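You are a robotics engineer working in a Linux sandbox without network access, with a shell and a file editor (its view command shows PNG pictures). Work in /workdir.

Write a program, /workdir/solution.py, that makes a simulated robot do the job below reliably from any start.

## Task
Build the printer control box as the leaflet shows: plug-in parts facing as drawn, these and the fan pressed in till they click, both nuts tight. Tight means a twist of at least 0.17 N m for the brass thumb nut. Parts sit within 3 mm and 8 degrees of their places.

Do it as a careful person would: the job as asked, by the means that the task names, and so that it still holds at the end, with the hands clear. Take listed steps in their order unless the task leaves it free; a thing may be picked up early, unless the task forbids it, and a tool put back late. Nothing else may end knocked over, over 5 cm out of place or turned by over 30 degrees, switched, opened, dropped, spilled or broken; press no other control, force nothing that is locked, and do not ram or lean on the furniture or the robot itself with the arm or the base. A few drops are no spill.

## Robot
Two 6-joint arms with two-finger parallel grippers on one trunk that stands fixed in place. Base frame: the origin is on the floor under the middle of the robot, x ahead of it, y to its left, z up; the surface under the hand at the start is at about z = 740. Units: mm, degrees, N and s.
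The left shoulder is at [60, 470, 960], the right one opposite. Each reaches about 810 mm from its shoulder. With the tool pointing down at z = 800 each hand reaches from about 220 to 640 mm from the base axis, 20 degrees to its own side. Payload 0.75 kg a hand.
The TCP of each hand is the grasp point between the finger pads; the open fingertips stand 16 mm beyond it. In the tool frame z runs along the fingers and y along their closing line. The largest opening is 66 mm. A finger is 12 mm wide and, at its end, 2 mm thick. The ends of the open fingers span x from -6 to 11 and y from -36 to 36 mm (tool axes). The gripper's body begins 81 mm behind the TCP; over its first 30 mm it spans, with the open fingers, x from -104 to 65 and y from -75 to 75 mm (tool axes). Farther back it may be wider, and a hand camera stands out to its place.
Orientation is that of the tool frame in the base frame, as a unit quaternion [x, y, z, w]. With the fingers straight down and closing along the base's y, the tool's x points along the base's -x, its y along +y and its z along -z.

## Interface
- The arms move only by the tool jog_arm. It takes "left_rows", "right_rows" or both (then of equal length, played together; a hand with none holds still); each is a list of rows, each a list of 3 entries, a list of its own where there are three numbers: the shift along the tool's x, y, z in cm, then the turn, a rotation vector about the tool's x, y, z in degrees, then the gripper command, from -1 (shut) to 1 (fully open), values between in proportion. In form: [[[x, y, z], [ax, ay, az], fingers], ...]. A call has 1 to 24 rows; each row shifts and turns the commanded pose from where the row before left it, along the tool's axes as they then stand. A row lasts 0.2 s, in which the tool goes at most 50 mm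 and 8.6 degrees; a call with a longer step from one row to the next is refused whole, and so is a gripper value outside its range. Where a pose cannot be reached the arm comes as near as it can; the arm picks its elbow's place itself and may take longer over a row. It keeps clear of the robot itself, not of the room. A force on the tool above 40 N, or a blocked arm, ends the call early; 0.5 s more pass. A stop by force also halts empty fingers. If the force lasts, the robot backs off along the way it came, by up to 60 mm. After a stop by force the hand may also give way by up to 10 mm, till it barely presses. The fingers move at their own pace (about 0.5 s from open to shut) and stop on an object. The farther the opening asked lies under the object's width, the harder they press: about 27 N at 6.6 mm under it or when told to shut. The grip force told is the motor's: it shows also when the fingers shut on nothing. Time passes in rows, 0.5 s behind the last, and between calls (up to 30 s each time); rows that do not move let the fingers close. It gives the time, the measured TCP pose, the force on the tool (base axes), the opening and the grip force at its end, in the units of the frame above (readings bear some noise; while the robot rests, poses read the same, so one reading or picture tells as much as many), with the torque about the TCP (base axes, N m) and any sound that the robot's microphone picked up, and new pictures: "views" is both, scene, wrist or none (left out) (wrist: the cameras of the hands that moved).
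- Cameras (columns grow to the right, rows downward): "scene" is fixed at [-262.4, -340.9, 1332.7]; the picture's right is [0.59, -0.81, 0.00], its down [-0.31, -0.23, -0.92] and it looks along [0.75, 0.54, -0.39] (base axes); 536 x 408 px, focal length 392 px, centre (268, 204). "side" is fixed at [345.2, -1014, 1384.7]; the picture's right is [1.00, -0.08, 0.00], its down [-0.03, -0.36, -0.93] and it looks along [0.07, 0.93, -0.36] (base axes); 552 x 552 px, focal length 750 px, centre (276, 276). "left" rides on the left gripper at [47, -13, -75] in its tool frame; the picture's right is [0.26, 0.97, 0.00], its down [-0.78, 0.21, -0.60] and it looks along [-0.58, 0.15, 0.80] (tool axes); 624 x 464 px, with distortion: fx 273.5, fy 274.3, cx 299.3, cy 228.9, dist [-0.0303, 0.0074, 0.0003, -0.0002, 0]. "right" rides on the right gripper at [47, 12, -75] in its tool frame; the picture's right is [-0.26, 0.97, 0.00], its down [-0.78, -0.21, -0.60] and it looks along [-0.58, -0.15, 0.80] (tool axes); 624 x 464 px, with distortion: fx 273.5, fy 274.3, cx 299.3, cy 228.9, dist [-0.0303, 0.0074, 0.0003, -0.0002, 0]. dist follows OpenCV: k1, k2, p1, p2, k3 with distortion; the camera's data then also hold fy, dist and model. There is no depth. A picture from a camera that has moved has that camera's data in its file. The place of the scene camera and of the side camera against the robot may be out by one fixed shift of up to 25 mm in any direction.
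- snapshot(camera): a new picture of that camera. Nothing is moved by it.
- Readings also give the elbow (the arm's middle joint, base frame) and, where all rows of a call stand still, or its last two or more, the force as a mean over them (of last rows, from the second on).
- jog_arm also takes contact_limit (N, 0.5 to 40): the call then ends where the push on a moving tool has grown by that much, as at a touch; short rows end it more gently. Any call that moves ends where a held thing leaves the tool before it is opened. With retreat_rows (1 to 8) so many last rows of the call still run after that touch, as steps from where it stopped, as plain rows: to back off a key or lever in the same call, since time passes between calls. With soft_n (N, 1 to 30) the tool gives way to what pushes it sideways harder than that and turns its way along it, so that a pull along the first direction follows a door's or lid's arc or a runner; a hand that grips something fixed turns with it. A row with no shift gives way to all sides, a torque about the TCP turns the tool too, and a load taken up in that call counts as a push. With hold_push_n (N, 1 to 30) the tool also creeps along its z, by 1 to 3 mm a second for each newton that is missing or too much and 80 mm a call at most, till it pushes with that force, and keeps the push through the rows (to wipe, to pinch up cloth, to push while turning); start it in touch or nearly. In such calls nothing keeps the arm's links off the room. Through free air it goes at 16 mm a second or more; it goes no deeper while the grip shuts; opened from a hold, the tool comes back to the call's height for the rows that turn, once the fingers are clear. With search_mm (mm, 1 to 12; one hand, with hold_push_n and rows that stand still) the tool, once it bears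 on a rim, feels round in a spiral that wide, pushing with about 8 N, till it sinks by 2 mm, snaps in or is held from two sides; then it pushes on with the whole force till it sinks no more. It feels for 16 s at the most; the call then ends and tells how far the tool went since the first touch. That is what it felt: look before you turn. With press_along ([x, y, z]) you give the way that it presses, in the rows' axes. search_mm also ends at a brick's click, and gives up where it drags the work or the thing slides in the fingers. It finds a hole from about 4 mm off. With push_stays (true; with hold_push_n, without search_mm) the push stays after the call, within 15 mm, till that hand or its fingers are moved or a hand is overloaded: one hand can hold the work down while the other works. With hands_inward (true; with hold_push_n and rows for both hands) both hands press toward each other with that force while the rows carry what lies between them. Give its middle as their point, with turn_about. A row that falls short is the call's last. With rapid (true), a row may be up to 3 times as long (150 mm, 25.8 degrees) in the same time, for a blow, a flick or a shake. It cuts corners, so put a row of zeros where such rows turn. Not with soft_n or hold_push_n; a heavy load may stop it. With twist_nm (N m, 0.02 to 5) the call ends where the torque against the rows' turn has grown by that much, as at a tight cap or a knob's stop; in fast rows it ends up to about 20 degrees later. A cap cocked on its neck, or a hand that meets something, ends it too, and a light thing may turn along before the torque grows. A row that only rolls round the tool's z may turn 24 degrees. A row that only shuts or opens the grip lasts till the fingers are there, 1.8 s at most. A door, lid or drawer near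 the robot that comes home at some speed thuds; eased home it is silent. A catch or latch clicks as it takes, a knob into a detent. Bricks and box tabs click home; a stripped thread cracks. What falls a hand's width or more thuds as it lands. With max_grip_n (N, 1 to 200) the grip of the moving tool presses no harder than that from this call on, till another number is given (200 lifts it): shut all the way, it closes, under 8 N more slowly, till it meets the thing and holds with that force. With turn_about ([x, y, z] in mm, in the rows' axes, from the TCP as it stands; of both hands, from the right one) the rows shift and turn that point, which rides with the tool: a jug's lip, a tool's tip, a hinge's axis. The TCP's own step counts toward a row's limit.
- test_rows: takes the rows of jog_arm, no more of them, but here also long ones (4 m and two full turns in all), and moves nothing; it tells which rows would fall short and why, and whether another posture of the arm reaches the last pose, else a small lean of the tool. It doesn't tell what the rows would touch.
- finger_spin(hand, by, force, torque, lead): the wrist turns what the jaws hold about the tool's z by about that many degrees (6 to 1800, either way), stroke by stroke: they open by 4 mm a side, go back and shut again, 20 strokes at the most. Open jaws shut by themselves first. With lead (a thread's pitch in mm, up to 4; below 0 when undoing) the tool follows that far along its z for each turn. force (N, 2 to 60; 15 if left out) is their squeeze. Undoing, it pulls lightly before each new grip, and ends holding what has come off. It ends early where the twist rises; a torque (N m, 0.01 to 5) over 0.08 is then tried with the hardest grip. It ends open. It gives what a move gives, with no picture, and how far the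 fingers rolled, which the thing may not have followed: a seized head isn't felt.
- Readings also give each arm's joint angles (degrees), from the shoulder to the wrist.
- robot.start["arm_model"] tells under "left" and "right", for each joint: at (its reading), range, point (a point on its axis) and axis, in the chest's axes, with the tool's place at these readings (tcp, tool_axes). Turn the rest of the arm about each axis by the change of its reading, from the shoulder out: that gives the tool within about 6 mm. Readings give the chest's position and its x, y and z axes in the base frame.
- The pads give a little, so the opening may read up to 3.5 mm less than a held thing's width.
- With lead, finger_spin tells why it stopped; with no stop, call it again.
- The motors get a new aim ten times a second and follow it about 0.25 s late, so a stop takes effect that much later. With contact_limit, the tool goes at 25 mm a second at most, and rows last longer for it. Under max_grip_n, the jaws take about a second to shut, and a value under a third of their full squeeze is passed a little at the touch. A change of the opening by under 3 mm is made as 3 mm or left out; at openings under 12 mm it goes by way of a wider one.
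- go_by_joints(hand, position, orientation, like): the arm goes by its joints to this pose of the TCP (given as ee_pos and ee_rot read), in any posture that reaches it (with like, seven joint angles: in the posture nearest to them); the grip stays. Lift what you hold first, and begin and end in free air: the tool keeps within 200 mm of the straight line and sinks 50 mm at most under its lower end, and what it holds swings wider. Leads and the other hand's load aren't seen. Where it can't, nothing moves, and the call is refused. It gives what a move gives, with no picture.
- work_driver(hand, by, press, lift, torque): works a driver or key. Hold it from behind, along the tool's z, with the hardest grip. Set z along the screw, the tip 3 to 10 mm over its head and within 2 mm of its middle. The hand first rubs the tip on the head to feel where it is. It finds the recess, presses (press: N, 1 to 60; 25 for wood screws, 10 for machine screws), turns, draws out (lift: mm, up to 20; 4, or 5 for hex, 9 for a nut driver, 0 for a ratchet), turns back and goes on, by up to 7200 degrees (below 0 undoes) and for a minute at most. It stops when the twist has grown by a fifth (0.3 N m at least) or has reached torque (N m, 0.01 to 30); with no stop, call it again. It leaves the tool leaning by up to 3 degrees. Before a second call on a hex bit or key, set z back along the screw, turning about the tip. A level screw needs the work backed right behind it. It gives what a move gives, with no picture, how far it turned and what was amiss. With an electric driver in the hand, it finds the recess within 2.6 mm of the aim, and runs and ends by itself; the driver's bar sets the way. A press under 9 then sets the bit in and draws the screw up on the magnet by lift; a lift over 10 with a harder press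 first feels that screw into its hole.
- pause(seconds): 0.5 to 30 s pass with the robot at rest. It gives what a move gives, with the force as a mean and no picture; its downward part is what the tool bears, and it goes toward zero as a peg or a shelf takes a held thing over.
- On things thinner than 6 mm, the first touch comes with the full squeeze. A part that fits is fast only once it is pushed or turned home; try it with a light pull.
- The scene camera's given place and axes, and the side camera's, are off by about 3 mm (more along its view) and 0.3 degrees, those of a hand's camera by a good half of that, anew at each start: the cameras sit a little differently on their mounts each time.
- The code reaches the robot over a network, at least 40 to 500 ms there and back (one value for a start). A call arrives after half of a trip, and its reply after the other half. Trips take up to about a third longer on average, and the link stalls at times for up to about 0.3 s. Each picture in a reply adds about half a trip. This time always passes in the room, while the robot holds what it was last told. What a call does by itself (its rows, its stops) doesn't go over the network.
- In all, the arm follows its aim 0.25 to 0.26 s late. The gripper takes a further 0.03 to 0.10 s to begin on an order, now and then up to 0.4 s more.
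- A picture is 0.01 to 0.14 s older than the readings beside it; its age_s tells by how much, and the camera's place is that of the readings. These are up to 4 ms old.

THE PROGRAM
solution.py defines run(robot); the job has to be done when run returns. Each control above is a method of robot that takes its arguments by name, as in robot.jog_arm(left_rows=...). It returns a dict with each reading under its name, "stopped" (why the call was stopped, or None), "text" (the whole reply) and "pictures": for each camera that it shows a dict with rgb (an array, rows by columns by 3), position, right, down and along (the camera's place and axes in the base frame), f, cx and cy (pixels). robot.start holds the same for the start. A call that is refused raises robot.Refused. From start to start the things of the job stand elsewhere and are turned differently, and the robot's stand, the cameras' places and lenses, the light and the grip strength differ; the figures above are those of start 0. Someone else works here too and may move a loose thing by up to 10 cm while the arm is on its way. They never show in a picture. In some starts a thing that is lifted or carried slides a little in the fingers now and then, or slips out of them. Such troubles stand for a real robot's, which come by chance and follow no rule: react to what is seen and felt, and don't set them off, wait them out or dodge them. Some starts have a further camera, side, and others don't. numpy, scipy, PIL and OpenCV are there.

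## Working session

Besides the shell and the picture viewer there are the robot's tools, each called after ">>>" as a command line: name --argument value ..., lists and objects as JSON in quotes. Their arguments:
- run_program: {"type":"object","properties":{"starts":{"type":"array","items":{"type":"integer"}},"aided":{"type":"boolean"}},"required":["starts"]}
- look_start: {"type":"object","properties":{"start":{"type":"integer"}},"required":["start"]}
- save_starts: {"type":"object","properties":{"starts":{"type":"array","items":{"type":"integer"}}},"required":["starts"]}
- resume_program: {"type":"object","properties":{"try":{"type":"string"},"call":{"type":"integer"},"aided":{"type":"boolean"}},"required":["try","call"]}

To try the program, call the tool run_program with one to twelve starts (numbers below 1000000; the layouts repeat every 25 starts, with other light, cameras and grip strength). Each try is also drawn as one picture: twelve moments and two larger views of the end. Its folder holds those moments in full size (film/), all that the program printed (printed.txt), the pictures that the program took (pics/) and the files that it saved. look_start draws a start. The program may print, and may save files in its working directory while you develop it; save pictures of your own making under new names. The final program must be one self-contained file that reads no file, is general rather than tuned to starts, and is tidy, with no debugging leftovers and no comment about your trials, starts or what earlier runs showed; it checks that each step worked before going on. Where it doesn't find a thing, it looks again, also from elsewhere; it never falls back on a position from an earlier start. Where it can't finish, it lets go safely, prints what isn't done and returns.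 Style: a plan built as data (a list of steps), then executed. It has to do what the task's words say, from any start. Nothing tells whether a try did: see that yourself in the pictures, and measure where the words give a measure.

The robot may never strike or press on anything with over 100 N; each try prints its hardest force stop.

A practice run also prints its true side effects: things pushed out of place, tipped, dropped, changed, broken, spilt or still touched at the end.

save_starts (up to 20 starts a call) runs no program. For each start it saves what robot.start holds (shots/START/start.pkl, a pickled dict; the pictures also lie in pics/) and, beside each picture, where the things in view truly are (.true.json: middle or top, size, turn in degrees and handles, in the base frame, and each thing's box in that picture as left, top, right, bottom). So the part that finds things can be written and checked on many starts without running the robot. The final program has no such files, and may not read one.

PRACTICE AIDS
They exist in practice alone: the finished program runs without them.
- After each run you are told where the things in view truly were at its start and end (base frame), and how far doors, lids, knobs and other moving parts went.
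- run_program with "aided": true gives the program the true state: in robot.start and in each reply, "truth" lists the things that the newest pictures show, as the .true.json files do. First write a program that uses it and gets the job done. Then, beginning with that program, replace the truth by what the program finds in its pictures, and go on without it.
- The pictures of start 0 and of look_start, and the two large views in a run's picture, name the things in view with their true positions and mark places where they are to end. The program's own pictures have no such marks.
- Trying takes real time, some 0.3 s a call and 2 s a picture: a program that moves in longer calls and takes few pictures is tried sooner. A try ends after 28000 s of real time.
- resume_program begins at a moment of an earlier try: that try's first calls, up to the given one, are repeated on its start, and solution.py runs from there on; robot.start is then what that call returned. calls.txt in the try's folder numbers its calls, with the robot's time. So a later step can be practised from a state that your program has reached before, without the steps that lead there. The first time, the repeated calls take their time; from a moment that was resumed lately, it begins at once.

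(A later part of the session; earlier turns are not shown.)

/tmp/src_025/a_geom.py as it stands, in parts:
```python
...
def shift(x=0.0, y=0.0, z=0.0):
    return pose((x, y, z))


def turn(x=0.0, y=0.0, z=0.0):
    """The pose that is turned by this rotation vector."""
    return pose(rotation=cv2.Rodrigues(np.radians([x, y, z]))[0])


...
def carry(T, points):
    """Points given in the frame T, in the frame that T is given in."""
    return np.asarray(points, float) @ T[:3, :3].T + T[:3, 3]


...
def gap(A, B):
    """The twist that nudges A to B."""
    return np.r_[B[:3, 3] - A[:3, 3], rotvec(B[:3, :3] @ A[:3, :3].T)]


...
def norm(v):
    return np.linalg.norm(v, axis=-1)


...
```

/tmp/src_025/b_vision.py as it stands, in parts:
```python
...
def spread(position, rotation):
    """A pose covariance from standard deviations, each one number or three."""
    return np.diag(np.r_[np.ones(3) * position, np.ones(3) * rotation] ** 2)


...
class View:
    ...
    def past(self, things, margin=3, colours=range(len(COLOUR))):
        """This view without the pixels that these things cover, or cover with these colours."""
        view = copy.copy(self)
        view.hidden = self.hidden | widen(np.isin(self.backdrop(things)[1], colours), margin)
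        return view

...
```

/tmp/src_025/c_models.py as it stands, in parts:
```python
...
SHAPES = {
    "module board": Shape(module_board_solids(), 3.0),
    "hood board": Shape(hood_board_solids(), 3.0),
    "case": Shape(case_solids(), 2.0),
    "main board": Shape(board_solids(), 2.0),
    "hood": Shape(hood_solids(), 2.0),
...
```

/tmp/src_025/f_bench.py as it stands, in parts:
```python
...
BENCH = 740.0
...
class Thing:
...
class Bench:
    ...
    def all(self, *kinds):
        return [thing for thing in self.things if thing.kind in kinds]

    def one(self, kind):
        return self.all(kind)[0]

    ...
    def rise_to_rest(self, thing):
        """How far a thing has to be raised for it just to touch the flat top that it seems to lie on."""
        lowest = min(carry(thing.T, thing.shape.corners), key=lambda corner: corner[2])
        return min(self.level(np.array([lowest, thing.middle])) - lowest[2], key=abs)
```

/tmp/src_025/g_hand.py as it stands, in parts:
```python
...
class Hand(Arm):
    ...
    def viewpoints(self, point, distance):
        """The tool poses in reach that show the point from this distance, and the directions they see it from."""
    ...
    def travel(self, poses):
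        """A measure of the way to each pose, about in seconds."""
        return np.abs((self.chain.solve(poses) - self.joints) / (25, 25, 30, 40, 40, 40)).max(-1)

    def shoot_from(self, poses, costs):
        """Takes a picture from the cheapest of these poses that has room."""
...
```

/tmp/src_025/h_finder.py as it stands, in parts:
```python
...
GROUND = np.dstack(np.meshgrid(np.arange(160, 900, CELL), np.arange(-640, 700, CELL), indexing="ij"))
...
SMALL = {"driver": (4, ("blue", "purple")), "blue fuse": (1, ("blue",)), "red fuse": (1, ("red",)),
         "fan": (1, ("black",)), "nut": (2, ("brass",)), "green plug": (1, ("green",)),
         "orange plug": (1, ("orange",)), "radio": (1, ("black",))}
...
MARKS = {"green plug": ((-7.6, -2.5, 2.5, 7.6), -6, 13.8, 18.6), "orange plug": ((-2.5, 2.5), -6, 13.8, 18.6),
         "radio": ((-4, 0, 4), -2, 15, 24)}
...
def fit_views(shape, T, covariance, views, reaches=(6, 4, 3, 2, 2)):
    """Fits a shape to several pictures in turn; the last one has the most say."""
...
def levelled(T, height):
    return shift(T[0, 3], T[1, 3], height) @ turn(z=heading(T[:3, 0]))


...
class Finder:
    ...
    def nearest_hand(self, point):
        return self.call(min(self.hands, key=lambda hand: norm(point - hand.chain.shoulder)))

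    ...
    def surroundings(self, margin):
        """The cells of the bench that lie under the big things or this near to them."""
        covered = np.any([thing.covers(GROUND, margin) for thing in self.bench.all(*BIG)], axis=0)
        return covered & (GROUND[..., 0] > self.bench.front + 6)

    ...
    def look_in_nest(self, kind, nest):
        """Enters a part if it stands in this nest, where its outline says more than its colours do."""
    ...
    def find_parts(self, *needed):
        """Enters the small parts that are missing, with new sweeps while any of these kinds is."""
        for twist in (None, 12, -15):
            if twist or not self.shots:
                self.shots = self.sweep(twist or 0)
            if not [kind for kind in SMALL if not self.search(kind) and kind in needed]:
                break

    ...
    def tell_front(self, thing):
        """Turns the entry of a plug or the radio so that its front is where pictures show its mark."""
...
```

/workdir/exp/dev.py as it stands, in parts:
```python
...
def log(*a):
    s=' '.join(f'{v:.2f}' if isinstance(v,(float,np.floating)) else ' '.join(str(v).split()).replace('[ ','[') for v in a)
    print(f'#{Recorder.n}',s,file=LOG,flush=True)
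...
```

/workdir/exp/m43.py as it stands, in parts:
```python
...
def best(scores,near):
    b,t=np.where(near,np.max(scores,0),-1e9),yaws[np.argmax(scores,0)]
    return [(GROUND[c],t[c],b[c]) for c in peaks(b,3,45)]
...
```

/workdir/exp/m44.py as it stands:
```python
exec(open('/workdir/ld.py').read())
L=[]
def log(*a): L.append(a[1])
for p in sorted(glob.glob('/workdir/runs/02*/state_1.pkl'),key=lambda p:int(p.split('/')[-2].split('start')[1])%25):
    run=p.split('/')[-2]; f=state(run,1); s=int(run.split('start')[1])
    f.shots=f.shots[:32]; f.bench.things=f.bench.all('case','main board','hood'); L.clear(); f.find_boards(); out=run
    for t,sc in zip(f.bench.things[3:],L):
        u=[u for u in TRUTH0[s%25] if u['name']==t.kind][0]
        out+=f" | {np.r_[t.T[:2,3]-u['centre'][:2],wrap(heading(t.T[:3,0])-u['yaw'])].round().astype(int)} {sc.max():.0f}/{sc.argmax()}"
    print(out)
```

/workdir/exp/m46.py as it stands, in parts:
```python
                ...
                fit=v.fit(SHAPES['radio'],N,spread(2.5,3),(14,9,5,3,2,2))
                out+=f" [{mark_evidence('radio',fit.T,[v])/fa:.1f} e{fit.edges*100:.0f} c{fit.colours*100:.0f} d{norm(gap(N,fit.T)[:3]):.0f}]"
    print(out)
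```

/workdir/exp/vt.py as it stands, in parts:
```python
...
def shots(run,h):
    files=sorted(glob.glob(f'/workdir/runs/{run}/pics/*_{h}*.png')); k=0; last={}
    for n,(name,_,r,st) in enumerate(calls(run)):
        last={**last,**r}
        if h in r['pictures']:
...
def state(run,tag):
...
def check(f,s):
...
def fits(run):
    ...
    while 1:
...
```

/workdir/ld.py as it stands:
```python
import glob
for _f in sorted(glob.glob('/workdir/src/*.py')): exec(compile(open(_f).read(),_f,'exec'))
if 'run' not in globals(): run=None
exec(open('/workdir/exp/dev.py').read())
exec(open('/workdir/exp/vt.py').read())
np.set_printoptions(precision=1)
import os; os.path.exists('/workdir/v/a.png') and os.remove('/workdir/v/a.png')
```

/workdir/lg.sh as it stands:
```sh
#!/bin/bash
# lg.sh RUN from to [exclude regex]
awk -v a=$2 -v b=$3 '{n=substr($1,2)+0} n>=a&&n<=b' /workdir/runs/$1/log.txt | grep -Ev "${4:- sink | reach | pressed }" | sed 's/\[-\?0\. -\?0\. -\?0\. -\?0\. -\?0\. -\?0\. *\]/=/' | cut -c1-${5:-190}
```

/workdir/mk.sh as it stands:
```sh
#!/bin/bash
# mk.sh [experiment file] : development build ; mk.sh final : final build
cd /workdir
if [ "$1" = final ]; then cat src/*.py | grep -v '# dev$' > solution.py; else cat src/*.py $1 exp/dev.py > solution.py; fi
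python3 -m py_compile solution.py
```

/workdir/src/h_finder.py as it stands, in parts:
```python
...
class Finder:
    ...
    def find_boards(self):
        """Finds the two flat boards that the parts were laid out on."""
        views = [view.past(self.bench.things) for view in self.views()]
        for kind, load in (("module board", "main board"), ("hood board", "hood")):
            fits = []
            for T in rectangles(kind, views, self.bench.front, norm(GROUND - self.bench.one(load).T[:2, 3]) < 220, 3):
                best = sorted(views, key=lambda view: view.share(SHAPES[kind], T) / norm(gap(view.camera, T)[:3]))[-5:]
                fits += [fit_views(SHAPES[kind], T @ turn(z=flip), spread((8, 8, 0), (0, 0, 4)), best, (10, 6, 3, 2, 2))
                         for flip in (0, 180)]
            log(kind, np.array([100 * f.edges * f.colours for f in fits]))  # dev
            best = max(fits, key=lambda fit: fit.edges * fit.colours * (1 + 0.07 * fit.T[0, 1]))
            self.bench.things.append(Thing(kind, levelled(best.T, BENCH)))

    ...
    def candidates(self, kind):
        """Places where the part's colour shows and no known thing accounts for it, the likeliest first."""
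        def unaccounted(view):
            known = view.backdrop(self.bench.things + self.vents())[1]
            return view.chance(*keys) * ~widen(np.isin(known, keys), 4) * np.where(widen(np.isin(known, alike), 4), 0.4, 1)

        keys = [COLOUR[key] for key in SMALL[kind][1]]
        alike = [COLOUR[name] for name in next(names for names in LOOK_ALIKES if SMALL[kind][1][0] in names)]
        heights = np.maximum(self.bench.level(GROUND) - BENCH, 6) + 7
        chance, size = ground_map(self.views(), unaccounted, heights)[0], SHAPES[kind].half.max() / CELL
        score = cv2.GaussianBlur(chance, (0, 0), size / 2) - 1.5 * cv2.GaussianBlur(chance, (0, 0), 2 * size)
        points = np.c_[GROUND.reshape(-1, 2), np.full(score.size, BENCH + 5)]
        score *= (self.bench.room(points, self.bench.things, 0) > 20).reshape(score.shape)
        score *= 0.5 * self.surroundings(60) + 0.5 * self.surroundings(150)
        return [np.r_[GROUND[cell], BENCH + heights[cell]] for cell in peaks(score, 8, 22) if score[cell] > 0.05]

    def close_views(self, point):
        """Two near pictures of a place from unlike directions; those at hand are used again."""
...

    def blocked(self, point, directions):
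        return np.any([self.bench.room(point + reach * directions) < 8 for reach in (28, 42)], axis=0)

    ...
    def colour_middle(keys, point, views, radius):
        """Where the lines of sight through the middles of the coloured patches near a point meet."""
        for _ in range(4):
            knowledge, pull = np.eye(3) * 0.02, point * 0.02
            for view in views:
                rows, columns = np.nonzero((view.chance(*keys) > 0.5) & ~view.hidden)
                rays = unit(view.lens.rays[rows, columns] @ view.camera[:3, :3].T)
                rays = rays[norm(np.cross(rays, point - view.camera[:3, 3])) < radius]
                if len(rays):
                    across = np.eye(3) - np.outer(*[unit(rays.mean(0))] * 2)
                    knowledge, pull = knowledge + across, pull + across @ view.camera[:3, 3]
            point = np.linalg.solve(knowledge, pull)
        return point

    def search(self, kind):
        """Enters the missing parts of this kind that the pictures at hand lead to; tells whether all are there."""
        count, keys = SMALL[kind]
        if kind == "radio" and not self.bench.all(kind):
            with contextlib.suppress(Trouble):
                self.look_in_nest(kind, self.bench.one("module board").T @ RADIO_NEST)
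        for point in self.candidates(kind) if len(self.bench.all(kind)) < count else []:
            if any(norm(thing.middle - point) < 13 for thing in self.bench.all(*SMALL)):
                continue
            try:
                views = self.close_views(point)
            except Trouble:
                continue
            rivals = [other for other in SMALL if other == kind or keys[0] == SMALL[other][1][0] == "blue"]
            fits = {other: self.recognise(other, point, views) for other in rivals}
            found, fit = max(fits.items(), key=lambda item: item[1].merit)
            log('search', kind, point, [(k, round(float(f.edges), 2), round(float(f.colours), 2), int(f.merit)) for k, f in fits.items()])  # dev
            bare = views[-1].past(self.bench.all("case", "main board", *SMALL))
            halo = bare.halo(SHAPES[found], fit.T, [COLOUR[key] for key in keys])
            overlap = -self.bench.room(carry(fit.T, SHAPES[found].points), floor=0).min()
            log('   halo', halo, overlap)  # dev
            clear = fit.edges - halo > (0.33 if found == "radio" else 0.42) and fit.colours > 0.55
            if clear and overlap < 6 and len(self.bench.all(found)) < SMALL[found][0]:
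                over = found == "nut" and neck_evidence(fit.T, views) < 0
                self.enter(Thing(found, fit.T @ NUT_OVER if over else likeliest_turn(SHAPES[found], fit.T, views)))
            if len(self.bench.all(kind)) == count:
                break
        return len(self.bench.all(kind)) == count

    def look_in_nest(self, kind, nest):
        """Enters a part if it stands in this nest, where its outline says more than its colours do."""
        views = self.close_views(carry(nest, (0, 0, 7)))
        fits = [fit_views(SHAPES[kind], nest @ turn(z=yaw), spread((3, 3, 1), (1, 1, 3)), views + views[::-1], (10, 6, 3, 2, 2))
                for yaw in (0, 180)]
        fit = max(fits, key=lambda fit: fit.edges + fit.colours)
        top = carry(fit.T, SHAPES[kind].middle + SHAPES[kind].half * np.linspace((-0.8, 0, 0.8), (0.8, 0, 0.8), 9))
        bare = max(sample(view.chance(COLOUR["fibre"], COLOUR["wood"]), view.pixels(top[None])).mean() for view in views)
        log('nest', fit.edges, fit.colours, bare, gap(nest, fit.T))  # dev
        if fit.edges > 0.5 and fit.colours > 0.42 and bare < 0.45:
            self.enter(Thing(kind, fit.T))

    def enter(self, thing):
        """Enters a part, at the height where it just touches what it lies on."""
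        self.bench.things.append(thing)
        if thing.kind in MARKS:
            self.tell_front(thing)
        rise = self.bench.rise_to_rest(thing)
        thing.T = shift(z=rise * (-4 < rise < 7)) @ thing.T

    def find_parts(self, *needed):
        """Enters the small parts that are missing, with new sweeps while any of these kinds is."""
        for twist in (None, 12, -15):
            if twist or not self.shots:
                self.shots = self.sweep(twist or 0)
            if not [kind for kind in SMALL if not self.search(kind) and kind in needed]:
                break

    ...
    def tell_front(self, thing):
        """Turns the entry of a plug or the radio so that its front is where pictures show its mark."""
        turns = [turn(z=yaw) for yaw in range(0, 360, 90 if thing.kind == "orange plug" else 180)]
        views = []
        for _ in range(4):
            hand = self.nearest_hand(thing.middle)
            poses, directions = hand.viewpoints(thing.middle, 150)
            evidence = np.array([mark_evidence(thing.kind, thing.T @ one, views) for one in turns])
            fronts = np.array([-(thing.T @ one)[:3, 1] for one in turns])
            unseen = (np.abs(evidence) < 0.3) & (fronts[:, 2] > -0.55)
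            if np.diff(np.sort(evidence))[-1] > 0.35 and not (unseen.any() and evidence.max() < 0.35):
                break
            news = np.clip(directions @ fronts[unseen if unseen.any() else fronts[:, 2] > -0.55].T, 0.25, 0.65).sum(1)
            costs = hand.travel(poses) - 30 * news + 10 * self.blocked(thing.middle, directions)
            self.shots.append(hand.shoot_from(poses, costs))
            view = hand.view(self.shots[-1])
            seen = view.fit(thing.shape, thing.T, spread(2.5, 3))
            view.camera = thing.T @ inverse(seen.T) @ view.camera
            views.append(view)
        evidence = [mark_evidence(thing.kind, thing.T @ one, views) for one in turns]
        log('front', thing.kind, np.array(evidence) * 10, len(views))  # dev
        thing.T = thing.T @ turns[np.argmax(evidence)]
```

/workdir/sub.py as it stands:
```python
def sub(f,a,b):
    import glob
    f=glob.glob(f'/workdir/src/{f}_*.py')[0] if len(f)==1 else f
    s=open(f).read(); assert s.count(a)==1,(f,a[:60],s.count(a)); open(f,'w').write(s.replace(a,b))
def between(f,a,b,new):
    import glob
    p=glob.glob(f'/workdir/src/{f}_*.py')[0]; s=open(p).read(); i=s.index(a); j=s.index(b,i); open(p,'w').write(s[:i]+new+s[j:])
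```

```bash
cd /workdir && python3 - <<'EOF'
exec(open('/workdir/sub.py').read())
between('h','    def look_in_nest(','    def find_parts(','''    def look_in_nest(self, kind, nest):
        """Enters a part if a picture from the front shows its outline in this nest."""
        view = self.facing_view(carry(nest, SHAPES[kind].middle), [-nest[:3, 1]]).past(self.bench.all(*SMALL), 1)
        fit = view.fit(SHAPES[kind], nest, spread(2.5, 3), (14, 9, 5, 3, 2, 2))
        log('nest', fit.edges, fit.colours, gap(nest, fit.T))  # dev
        if fit.edges > 0.45:
            self.enter(Thing(kind, fit.T))

    def enter(self, thing):
        """Enters a part at the height where it just touches what it lies on; a black patch with no shield is no radio."""
        self.bench.things.append(thing)
        mark = self.tell_front(thing) if thing.kind in MARKS else 0
        rise = self.bench.rise_to_rest(thing)
        thing.T = shift(z=rise * (-4 < rise < 7)) @ thing.T
        if thing.kind == "radio" and mark < -0.3:
            self.bench.things.remove(thing)

''')
sub('h','''    def blocked(self, point, directions):''','''    def facing_view(self, point, normals):
        """A new picture of a place, from where the faces with these normals show best."""
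        hand = self.nearest_hand(point)
        poses, directions = hand.viewpoints(point, 150)
        facing = np.clip(directions @ np.transpose(normals), 0.25, 0.65).sum(1)
        self.shots.append(hand.shoot_from(poses, hand.travel(poses) - 30 * facing + 10 * self.blocked(point, directions)))
        return hand.view(self.shots[-1])

    def blocked(self, point, directions):''')
sub('h','''        """Turns the entry of a plug or the radio so that its front is where pictures show its mark."""''',
'''        """Turns the entry of a plug or the radio so that its front is where pictures show its mark; gives how well they do."""''')
sub('h','''            hand = self.nearest_hand(thing.middle)
            poses, directions = hand.viewpoints(thing.middle, 150)
            evidence''','''            evidence''')
sub('h','''            news = np.clip(directions @ fronts[unseen if unseen.any() else fronts[:, 2] > -0.55].T, 0.25, 0.65).sum(1)
            costs = hand.travel(poses) - 30 * news + 10 * self.blocked(thing.middle, directions)
            self.shots.append(hand.shoot_from(poses, costs))
            view = hand.view(self.shots[-1])
''','''            view = self.facing_view(thing.middle, fronts[unseen if unseen.any() else fronts[:, 2] > -0.55])
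''')
sub('h','''        thing.T = thing.T @ turns[np.argmax(evidence)]
''','''        thing.T = thing.T @ turns[np.argmax(evidence)]
        return max(evidence)
''')
sub('h','(0.33 if found == "radio" else 0.42)','(0.48 if found == "radio" else 0.42)')
sub('h','''        score *= 0.5 * self.surroundings(60) + 0.5 * self.surroundings(150)
''','''        score *= 0.5 * self.surroundings(60) + 0.5 * self.surroundings(150)
        if kind == "radio":  # The hood's dark opening looks much like it.
            score *= norm(GROUND - self.bench.one("hood").T[:2, 3]) > 30
''')
EOF
./mk.sh final; python3 exp/unused.py; ./lg.sh 025_start81 395 520 ' sink | pressed [0-9]|head pan|halo|rose' 130 | head -50
```

```text
unused ['_', 'run']
undefined {'error'}
long [] 2179
#396 in hand  0.57 0.64 0.96  12.60
#396 box main board 0.66 0.85 [0.3 0. 0.2 -0. 0. 0. ]
#397 reach 1 [-0.3 -0. 0.1] [-1.2 0.1] [1.4 1. ]
#397 feeler [0. 0.]
#402 entered driver -1.03 true [0. -1. 5.9] yaw-0 tilt3 case[400, 111]-90
#412 reach 1 [0.2 -1. 0.6] [-1.5 0.3] [1.1 1.2]
#414 in hand  0.58 0.60 0.95  12.50
#414 box main board 0.64 0.85 [0.2 -1. 0.1 -0. 0. 0.1]
#418 reach 4 [-0.9 0.8 -0.9] [-1.5 -0. ] [1.1 0.9]
#418 feeler [1. 0.]
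#422 entered driver -2.26 true [2. -3. 7.9] yaw-0 tilt3 case[399, 111]-90
#431 reach 1 [0.4 1. -0.6] [-1.1 -0.5] [1.5 0.5]
#433 in hand  0.61 0.76 0.95  12.50
#433 box main board 0.67 0.85 [-0.4 0.1 -0. -0. 0. 0. ]
#434 reach 1 [0.4 0.1 -0.2] [-1.1 -0.4] [1.6 0.5]
#434 feeler [-1. 0.]
#438 entered driver -2.23 true [-1. -3. 7.9] yaw-0 tilt3 case[400, 111]-90
#448 reach 1 [0.1 -0.1 0.2] [-0.8 -1.1] [1.9 -0.2]
#450 in hand  0.60 0.67 0.96  12.60
#450 box main board 0.68 0.85 [0.3 0.2 -0.1 0. 0. -0.1]
#454 reach 4 [-0.1 0.3 -0.5] [-1. -1.] [1.7 0.1]
#454 feeler [0. 0.9]
#458 entered driver -2.37 true [-0.9 -2. 7.9] yaw-0 tilt3 case[400, 111]-90
#467 reach 1 [-0.1 0.4 -0.5] [-0.8 -1.1] [1.9 0. ]
#469 in hand  0.63 0.71 0.96  12.60
#469 box main board 0.68 0.85 [0.1 -0.2 0. 0. 0. -0.1]
#471 reach 1 [0.2 -0.3 0.2] [-0.9 -1.1] [1.8 0. ]
#471 feeler [0. -0.9]
#478 entered driver 3.34 true [0.9 0. 1.9] yaw-0 tilt3 case[399, 111]-90
#485 released False [-0. 0. 1.9] yaw0 tilt0 case[399, 111]-90
#489 box main board 0.61 0.90 [0.3 -0.8 0.3 0.2 -0. 0.1]
#492 reach 1 [0.2 0.1 1.3] [-0.9 -1.3] [1.8 -0.1]
#506 !! ['heard: snap']
#513 pressed home True -1.65 [-0. 0. 0.9] yaw0 tilt0 case[400, 111]-90
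#513 == STEP 4 plug the driver into socket Y
#513 way driver 95 7.97 [('left', 21, 0, 0, [409, 349, 748], 95), ('left', 21, 45, 49, [400, 344, 740], 0), ('left', 13, 0, 0, [42
#517 see driver 0.67 0.87 [0.2 -0.7 -0.5 -0.4 -1. 0.1] 0.78
#520 reach 1 [0. 0.4 0.9] [-1. -0.5] [1.6 0.7]
```

```bash
cd /workdir && grep -h -A1 "search radio" runs/025_*/log.txt | grep -v '^--' | paste - - | sed -E "s/.*search radio (\[[^]]*\]) \[\('radio', ([^)]*)\)\].*halo (.*)/\1 \2 halo \3/" | awk '$4+0>0.5' | head -30; ./lg.sh 025_start86 1060 1075 ' pressed [0-9]|head pan|halo|rose' 230; ./lg.sh 025_start75 1011 1035 ' pressed [0-9]|head pan|halo|rose' 200;  ./lg.sh 025_start79 785 803 ' pressed [0-9]|head pan|halo|rose' 200
```

```text
[420. 208. 755.] 0.66, 0.68, 288 halo 0.04 0.60
[468. 228. 755.] 0.55, 0.62, 223 halo 0.08 0.72
[404. 272. 755.] 0.76, 0.6, 226 halo 0.09 0.35
[476. 272. 755.] 0.7, 0.54, 143 halo 0.15 0.82
[588. 352. 764.8] 0.51, 0.68, 491 halo 0.00 6.75
[536. -132. 787.8] 0.51, 0.75, 286 halo 0.41 3.88
[476. 272. 755.] 0.55, 0.63, 181 halo 0.02 3.02
[536. 444. 762.6] 0.61, 0.76, 613 halo 0.00 6.94
[532. -128. 788.] 0.51, 0.85, 454 halo 0.59 1.37
[524. -144. 788.] 0.77, 0.8, 364 halo 0.35 1.12
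[508. -192. 787.8] 0.64, 0.81, 426 halo 0.29 1.31
[352. 36. 760.6] 0.53, 0.66, 547 halo 0.00 6.68
[376. 196. 755.] 0.67, 0.79, 277 halo 0.07 2.03
[568. 324. 764.4] 0.51, 0.62, 435 halo 0.00 6.94
[616. -264. 787.6] 0.58, 0.88, 498 halo 0.62 5.92
[468. 220. 755.] 0.77, 0.68, 313 halo 0.08 0.71
#1060 released True [0.1 -0. 0.9] yaw1 tilt3 case[399, 63]-90
#1060 == STEP 11 plug the orange plug into socket HEAT
#1060 way orange plug 114 9.24 [('right', 12, 1, 24, [493, -129, 754], 90), ('right', 12, 50, 39, [484, -124, 748], 0), ('right', 12, 4, 4, [366, 24, 753], 0)] 120
#1065 see orange plug 0.81 0.88 [-0.8 -1.1 -1. -0.3 -0.6 0.7] 1.00
#1067 reach 1 [0.3 0.3 -0.1] [-0.9 -0.4] [-0.2 1.3]
#1069 see orange plug 0.73 0.86 [0.3 0.2 -0.1 0. -0.4 0.9] 0.59
#1070 TROUBLE the right hand met something on its way
#1011 released True [0. -0. 1.9] yaw0 tilt0 case[352, 160]-90
#1011 == STEP 10 plug the green plug into socket POWER
#1011 way green plug 91 7.29 [('left', 21, 18, 19, [301, 37, 746], 90), ('left', 21, 34, 48, [460, 81, 740], 6), ('left', 12, 0, 0, [314, 155, 753], 0)] 120
#1015 see green plug 0.18 0.00 [-2.7 1. 0.2 0.8 -0.2 3.5] 0.00
#1030 search green plug [500. -20. 755.] [('green plug', 0.92, 0.93, 1273)]
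#1033 front green plug [0. -9.2] 1
#1033 TROUBLE the green plug was not where it had been
#785 released True [0. 0. 0.9] yaw179 tilt0 case[350, 110]-90
#785 == STEP 9 plug the blue fuse into socket 15A
#785 way blue fuse 88 10.14 [('left', 19, 4, 4, [427, 363, 750], 90), ('left', 19, 45, 45, [436, 368, 748], 0), ('left', 19, 0, 0, [315, 134, 753], 0)] 226
#789 see blue fuse 0.07 0.14 [-0.7 -0.2 0.3 -0.1 -0. -0.9] -0.26
#802 search blue fuse [448. 292. 755.] [('driver', 0.35, 0.67, 247), ('blue fuse', 0.88, 0.86, 711)]
#802 TROUBLE the blue fuse was not where it had been
```

```bash
cd /workdir && python3 - <<'EOF'
exec(open('/workdir/sub.py').read())
sub('h','''        if kind == "radio":  # The hood's dark opening looks much like it.
            score *= norm(GROUND - self.bench.one("hood").T[:2, 3]) > 30
''','')
EOF
echo "{'cap':3200,'last':0}" > cfg.txt; ./mk.sh
```

```text
(no output)
```

>>> run_program --starts '[84,85,86]' --aided true

```text
start 84: the program ran to its end; ended at 396 s after 182 calls; force stops 0; side effects: none; picture: runs/026_start84/film.png
truly, at the start (base frame, mm): main board middle [535.0, 442.0, 764.0], turned 116.0 degrees; case hood middle [514.0, -145.0, 769.0], turned -90.0 degrees; motor driver middle [489.0, 228.0, 748.0], turned -133.0 degrees; motor driver middle [385.0, 278.0, 756.0], turned 139.0 degrees; motor driver middle [444.0, 329.0, 756.0], turned 170.0 degrees; motor driver middle [395.0, 465.0, 756.0], turned -11.0 degrees; red blade fuse middle [443.0, 263.0, 751.0], turned 46.0 degrees; blue blade fuse middle [486.0, 274.0, 751.0], turned 58.0 degrees; green terminal plug middle [437.0, -56.0, 754.0], turned -86.0 degrees; orange terminal plug middle [399.0, -188.0, 754.0], turned 134.0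 degrees; radio module middle [417.0, 263.0, 762.0], turned -90.0 degrees; case fan middle [367.0, -135.0, 755.0], turned -16.0 degrees; brass thumb nut middle [459.0, -11.0, 750.0], turned -72.0 degrees; brass thumb nut middle [412.0, -249.0, 755.0], turned -90.0 degrees; module board middle [478.0, 365.0, 748.0], turned -90.0 degrees; hood board middle [478.0, -145.0, 747.0], turned -90.0 degrees
truly, at the end (base frame, mm): main board middle [535.0, 442.0, 764.0], turned 116.0 degrees; case hood middle [514.0, -145.0, 769.0], turned -90.0 degrees; motor driver middle [489.0, 228.0, 748.0], turned -133.0 degrees; motor driver middle [385.0, 278.0, 756.0], turned 139.0 degrees; motor driver middle [444.0, 329.0, 756.0], turned 170.0 degrees; motor driver middle [395.0, 465.0, 756.0], turned -11.0 degrees; red blade fuse middle [443.0, 263.0, 751.0], turned 46.0 degrees; blue blade fuse middle [486.0, 274.0, 751.0], turned 58.0 degrees; green terminal plug middle [437.0, -56.0, 754.0], turned -86.0 degrees; orange terminal plug middle [399.0, -188.0, 754.0], turned 134.0 degrees; radio module middle [417.0, 263.0, 762.0], turned -90.0 degrees; case fan middle [367.0, -135.0, 755.0], turned -16.0 degrees; brass thumb nut middle [459.0, -11.0, 750.0], turned -72.0 degrees; brass thumb nut middle [412.0, -249.0, 755.0], turned -90.0 degrees; module board middle [478.0, 365.0, 748.0], turned -90.0 degrees; control case middle [508.0, 110.0, 769.0], turned -90.0 degrees
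The control box is built.

start 85: the program ran to its end; ended at 396 s after 180 calls; force stops 0; side effects: none; picture: runs/026_start85/film.png
truly, at the start (base frame, mm): main board middle [482.0, 300.0, 767.0], turned -89.0 degrees; case hood middle [492.0, -204.0, 769.0], turned -90.0 degrees; motor driver middle [381.0, 398.0, 758.0], turned -89.0 degrees; motor driver middle [388.0, 250.0, 756.0], turned -49.0 degrees; motor driver middle [482.0, 200.0, 756.0], turned -91.0 degrees; motor driver middle [448.0, 419.0, 756.0], turned -44.0 degrees; blue blade fuse middle [443.0, 196.0, 751.0], turned 67.0 degrees; green terminal plug middle [413.0, -62.0, 746.0], turned -4.0 degrees; orange terminal plug middle [341.0, -129.0, 746.0], turned 160.0 degrees; radio module middle [382.0, 197.0, 762.0], turned -89.0 degrees; case fan middle [390.0, -207.0, 758.0], turned -90.0 degrees; brass thumb nut middle [390.0, -262.0, 755.0], turned -90.0 degrees; brass thumb nut middle [437.0, -327.0, 755.0], turned 32.0 degrees; module board middle [442.0, 299.0, 748.0], turned -89.0 degrees; hood board middle [456.0, -204.0, 747.0], turned -90.0 degrees; control case middle [458.0, 60.0, 769.0], turned -90.0 degrees
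truly, at the end (base frame, mm): main board middle [482.0, 300.0, 767.0], turned -89.0 degrees; case hood middle [492.0, -204.0, 769.0], turned -90.0 degrees; motor driver middle [388.0, 250.0, 756.0], turned -49.0 degrees; motor driver middle [482.0, 200.0, 756.0], turned -91.0 degrees; red blade fuse middle [351.0, 225.0, 751.0], turned 3.0 degrees; blue blade fuse middle [443.0, 196.0, 751.0], turned 67.0 degrees; green terminal plug middle [413.0, -62.0, 746.0], turned -4.0 degrees; radio module middle [382.0, 197.0, 762.0], turned -89.0 degrees; case fan middle [390.0, -207.0, 758.0], turned -90.0 degrees; brass thumb nut middle [390.0, -262.0, 755.0], turned -90.0 degrees; brass thumb nut middle [437.0, -327.0, 755.0], turned 32.0 degrees; module board middle [442.0, 299.0, 748.0], turned -89.0 degrees; control case middle [458.0, 60.0, 769.0], turned -90.0 degrees; hood board middle [456.0, -204.0, 747.0], turned -90.0 degrees
The control box is built.

start 86: the program ran to its end; ended at 411 s after 175 calls; force stops 0; side effects: none; picture: runs/026_start86/film.png
truly, at the start (base frame, mm): main board middle [569.0, 319.0, 767.0], turned -89.0 degrees; case hood middle [589.0, -260.0, 769.0], turned 114.0 degrees; motor driver middle [468.0, 416.0, 758.0], turned -89.0 degrees; motor driver middle [421.0, 344.0, 752.0], turned 168.0 degrees; motor driver middle [429.0, 299.0, 756.0], turned 63.0 degrees; motor driver middle [484.0, 260.0, 756.0], turned 58.0 degrees; red blade fuse middle [441.0, 265.0, 751.0], turned 14.0 degrees; blue blade fuse middle [555.0, 418.0, 751.0], turned -37.0 degrees; green terminal plug middle [423.0, -273.0, 750.0], turned 157.0 degrees; orange terminal plug middle [442.0, -72.0, 750.0], turned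 -14.0 degrees; radio module middle [471.0, 215.0, 762.0], turned -89.0 degrees; case fan middle [455.0, -207.0, 758.0], turned -80.0 degrees; brass thumb nut middle [464.0, -261.0, 755.0], turned -80.0 degrees; brass thumb nut middle [492.0, -92.0, 755.0], turned 180.0 degrees; module board middle [529.0, 318.0, 748.0], turned -89.0 degrees; hood board middle [519.0, -193.0, 747.0], turned -80.0 degrees
truly, at the end (base frame, mm): main board middle [569.0, 319.0, 767.0], turned -89.0 degrees; case hood middle [589.0, -260.0, 769.0], turned 114.0 degrees; motor driver middle [468.0, 416.0, 758.0], turned -89.0 degrees; motor driver middle [421.0, 344.0, 752.0], turned 168.0 degrees; motor driver middle [429.0, 299.0, 756.0], turned 63.0 degrees; motor driver middle [484.0, 260.0, 756.0], turned 58.0 degrees; red blade fuse middle [441.0, 265.0, 751.0], turned 14.0 degrees; blue blade fuse middle [555.0, 418.0, 751.0], turned -37.0 degrees; green terminal plug middle [423.0, -273.0, 750.0], turned 157.0 degrees; orange terminal plug middle [442.0, -72.0, 750.0], turned -14.0 degrees; radio module middle [471.0, 215.0, 762.0], turned -89.0 degrees; case fan middle [455.0, -207.0, 758.0], turned -80.0 degrees; brass thumb nut middle [464.0, -261.0, 755.0], turned -80.0 degrees; brass thumb nut middle [492.0, -92.0, 755.0], turned 180.0 degrees; module board middle [529.0, 318.0, 748.0], turned -89.0 degrees; control case middle [558.0, 60.0, 769.0], turned -90.0 degrees
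The control box is built.
```

```bash
cd /workdir && export OMP_NUM_THREADS=1 && echo "{'cap':3200}" > cfg.txt && grep -hE " nest |front |TROUBLE" runs/026_*/log.txt; python3 - <<'EOF'
exec(open('/workdir/ld.py').read())
for s in (84,85,86): check(state(f'026_start{s}',1),s)
EOF
./mk.sh final; python3 exp/unused.py; grep -nE "log\(|dump\(|# dev|open\(|pickle" solution.py; head -30 solution.py
```

```text
#165 front green plug [0. -8.8] 1
#175 front orange plug [4.2 -15.6 -6.1 0. ] 2
#179 nest 0.74 0.49 [0.3 -0.8 0.6 -0.9 -1.4 -1.6]
#182 front radio [6.4 0. ] 1
#163 front green plug [0. -8.3] 1
#172 front orange plug [0. -6.8 6.9 0. ] 1
#177 nest 0.86 0.47 [1.1 0.3 0.9 -0.8 -1.8 -0.5]
#180 front radio [6.2 0. ] 1
#161 front green plug [0. -7.] 1
#167 front orange plug [0. -5.7 7.8 0. ] 1
#172 nest 0.78 0.48 [-1.5 -1.6 0.2 -0.9 -2.4 -0.9]
#175 front radio [6.6 0. ] 1
84 front 282.0 main b 1,0,1 y-0 t-0 | hood 1,-1,0 y-0 t0 | driver 1,-1,0 y-1 t1 | driver 2,0,0 y0 t1 | driver 1,1,0 y7 t0 | driver 2,-1,0 y-5 t1 | red fu 2,0,0 y23 t1 | blue f 2,-1,0 y178 t-0 | green  2,0,0 y0 t-1 | orange 0,-1,0 y-172 t1 | radio 1,0,0 y-2 t2 | fan 0,-1,1 y-1 t0 | nut 2,-2,0 y81 t0 | nut 0,-2,0 y90 t0 | module 2,0,0 y-0 t0 | hood b -3,-2,0 y180 t0 | case 2,0,0 y-0 t0
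85 front 226.0 main b -4,-1,0 y-0 t0 | hood -4,-2,0 y0 t0 | driver -4,-2,1 y-1 t1 | driver -3,-2,0 y3 t0 | driver -4,-2,0 y-1 t1 | driver -4,-3,0 y-2 t1 | red fu -4,-2,0 y-165 t-0 | blue f -3,-3,0 y-172 t-1 | green  -3,-2,0 y1 t1 | orange -4,-3,0 y1 t1 | radio -5,-2,0 y-1 t2 | fan -4,-3,0 y-180 t0 | nut -4,-4,0 y-89 t0 | nut -4,-3,0 y-30 t0 | module -6,-2,0 y-0 t0 | case -3,-2,0 y0 t0 | hood b -4,-3,0 y0 t0
86 front 326.0 main b -2,5,0 y1 t0 | hood 3,4,0 y180 t-0 | driver -3,5,1 y1 t0 | driver -2,5,0 y1 t-0 | driver -1,4,0 y-4 t1 | driver -1,4,1 y-3 t2 | red fu -1,4,0 y173 t-2 | blue f -3,6,0 y-143 t-2 | green  3,4,0 y1 t1 | orange 2,4,0 y1 t-1 | radio -2,4,0 y-0 t3 | fan 2,4,0 y90 t0 | nut 3,4,0 y-119 t0 | nut 3,3,0 y-179 t0 | module -1,6,0 y1 t0 | hood b 2,4,0 y0 t0 | case 1,5,0 y0 t0
unused ['_', 'run']
undefined {'error'}
long [] 2177
153:        r, g, b = np.log(rgb + 20.0).T
636:        tints = np.log(pixels[:, ::2] / pixels[:, 1:2])
637:        middle = np.log(BENCH_COLOUR[::2] / BENCH_COLOUR[1])
"""Builds the printer control box with two soft arms, steered by the hand cameras.

Lengths are in mm, angles in degrees, and poses are 4 x 4 matrices.
"""
import contextlib
import copy
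import functools
import itertools
from collections import namedtuple

import cv2
import numpy as np
from scipy.spatial import ConvexHull
from scipy.spatial.transform import Rotation

# ---------------------------------------------------------------- geometry

UP = np.array([0.0, 0.0, 1.0])


def pose(position=(0, 0, 0), rotation=None):
    T = np.eye(4)
    T[:3, 3] = position
    if rotation is not None:
        T[:3, :3] = rotation
    return T


def shift(x=0.0, y=0.0, z=0.0):
    return pose((x, y, z))
```

```bash
cd /workdir && export OMP_NUM_THREADS=1 && python3 - <<'EOF'
exec(open('/workdir/sub.py').read())
sub('h','''                fits += [fit_views(SHAPES[kind], T @ turn(z=flip), spread((8, 8, 0), (0, 0, 4)), best, (10, 6, 3, 2, 2))
                         for flip in (0, 180)]
''','''                for _ in range(4):
                    fits.append(fit_views(SHAPES[kind], T, spread((8, 8, 0), (0, 0, 4)), best, (10, 6, 3, 2, 2)))
                    T = levelled(fits[-1].T, BENCH) @ turn(z=180)
''')
sub('h','(1 + 0.07 * fit.T[0, 1])','(1 + 0.15 * fit.T[0, 1])')
EOF
sed -i "s#runs/02\*/state_1#runs/02[2456]*/state_1#" exp/m44.py; time timeout 560 python3 exp/m44.py | sed 's/_start//; s/  */ /g' | paste - - 
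```

```text
02450 | [-3 3 0] 62/2 | [-1 2 -1] 61/0	02225 | [-3 2 0] 62/2 | [-2 2 -1] 57/0
02575 | [-4 3 0] 62/2 | [-1 0 -1] 58/2	02576 | [ 4 -5 -1] 53/2 | [-1 -7 -1] 38/2
02227 | [ 9 2 -1] 60/0 | [11 1 0] 51/2	02577 | [11 4 -1] 44/2 | [11 1 0] 47/0
0223 | [-7 0 0] 54/2 | [-6 -1 0] 54/2	02428 | [-4 2 0] 59/0 | [-5 0 0] 61/2
02229 | [ 0 -1 0] 59/2 | [-3 -2 0] 62/0	02579 | [-1 -1 0] 59/0 | [-4 -4 0] 67/1
0225 | [ 5 -2 0] 64/2 | [ 2 -3 0] 53/0	02580 | [ 5 -1 0] 59/2 | [ 3 -2 0] 52/2
02430 | [ 4 -1 0] 57/2 | [ 3 -3 0] 51/2	02581 | [-2 4 0] 48/2 | [-2 -1 0] 50/2
02456 | [-2 0 0] 61/2 | [-3 1 0] 63/0	0226 | [-3 1 0] 60/2 | [-3 1 0] 64/2
0227 | [-5 -1 0] 63/2 | [-5 -1 0] 63/0	02582 | [-3 0 0] 59/2 | [-5 0 0] 60/2
0228 | [-4 6 1] 63/0 | [0 5 1] 60/2	02433 | [-3 5 1] 63/2 | [1 4 1] 65/2
02584 | [ 1 -1 0] 58/6 | [ 1 -2 0] 55/2	02684 | [2 0 0] 61/2 | [ 1 -1 0] 51/2
02434 | [2 0 0] 58/0 | [1 0 0] 62/2	02435 | [-3 -1 0] 62/2 | [-4 -4 0] 65/0
02210 | [-3 -2 0] 54/0 | [-3 -3 0] 58/2	02685 | [-6 -2 0] 58/0 | [-4 -3 0] 58/2
02585 | [-6 -1 0] 58/2 | [-4 -3 0] 58/2	02236 | [-1 5 0] 48/0 | [2 4 0] 43/2
02461 | [-3 5 0] 56/2 | [4 3 0] 48/2	02686 | [-1 6 1] 58/0 | [2 4 0] 52/0
02586 | [-2 6 1] 57/0 | [2 5 1] 52/2	
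real	3m30.424s
user	3m22.606s
sys	0m2.771s
```

```bash
cd /workdir && ./mk.sh final && python3 exp/unused.py && rm -rf /tmp/src_027 && cp -r src /tmp/src_027 && md5sum solution.py
```

```text
unused ['_', 'run']
undefined {'error'}
long [] 2178
13dcebb89c931053fb36d170d256bf11  solution.py
```

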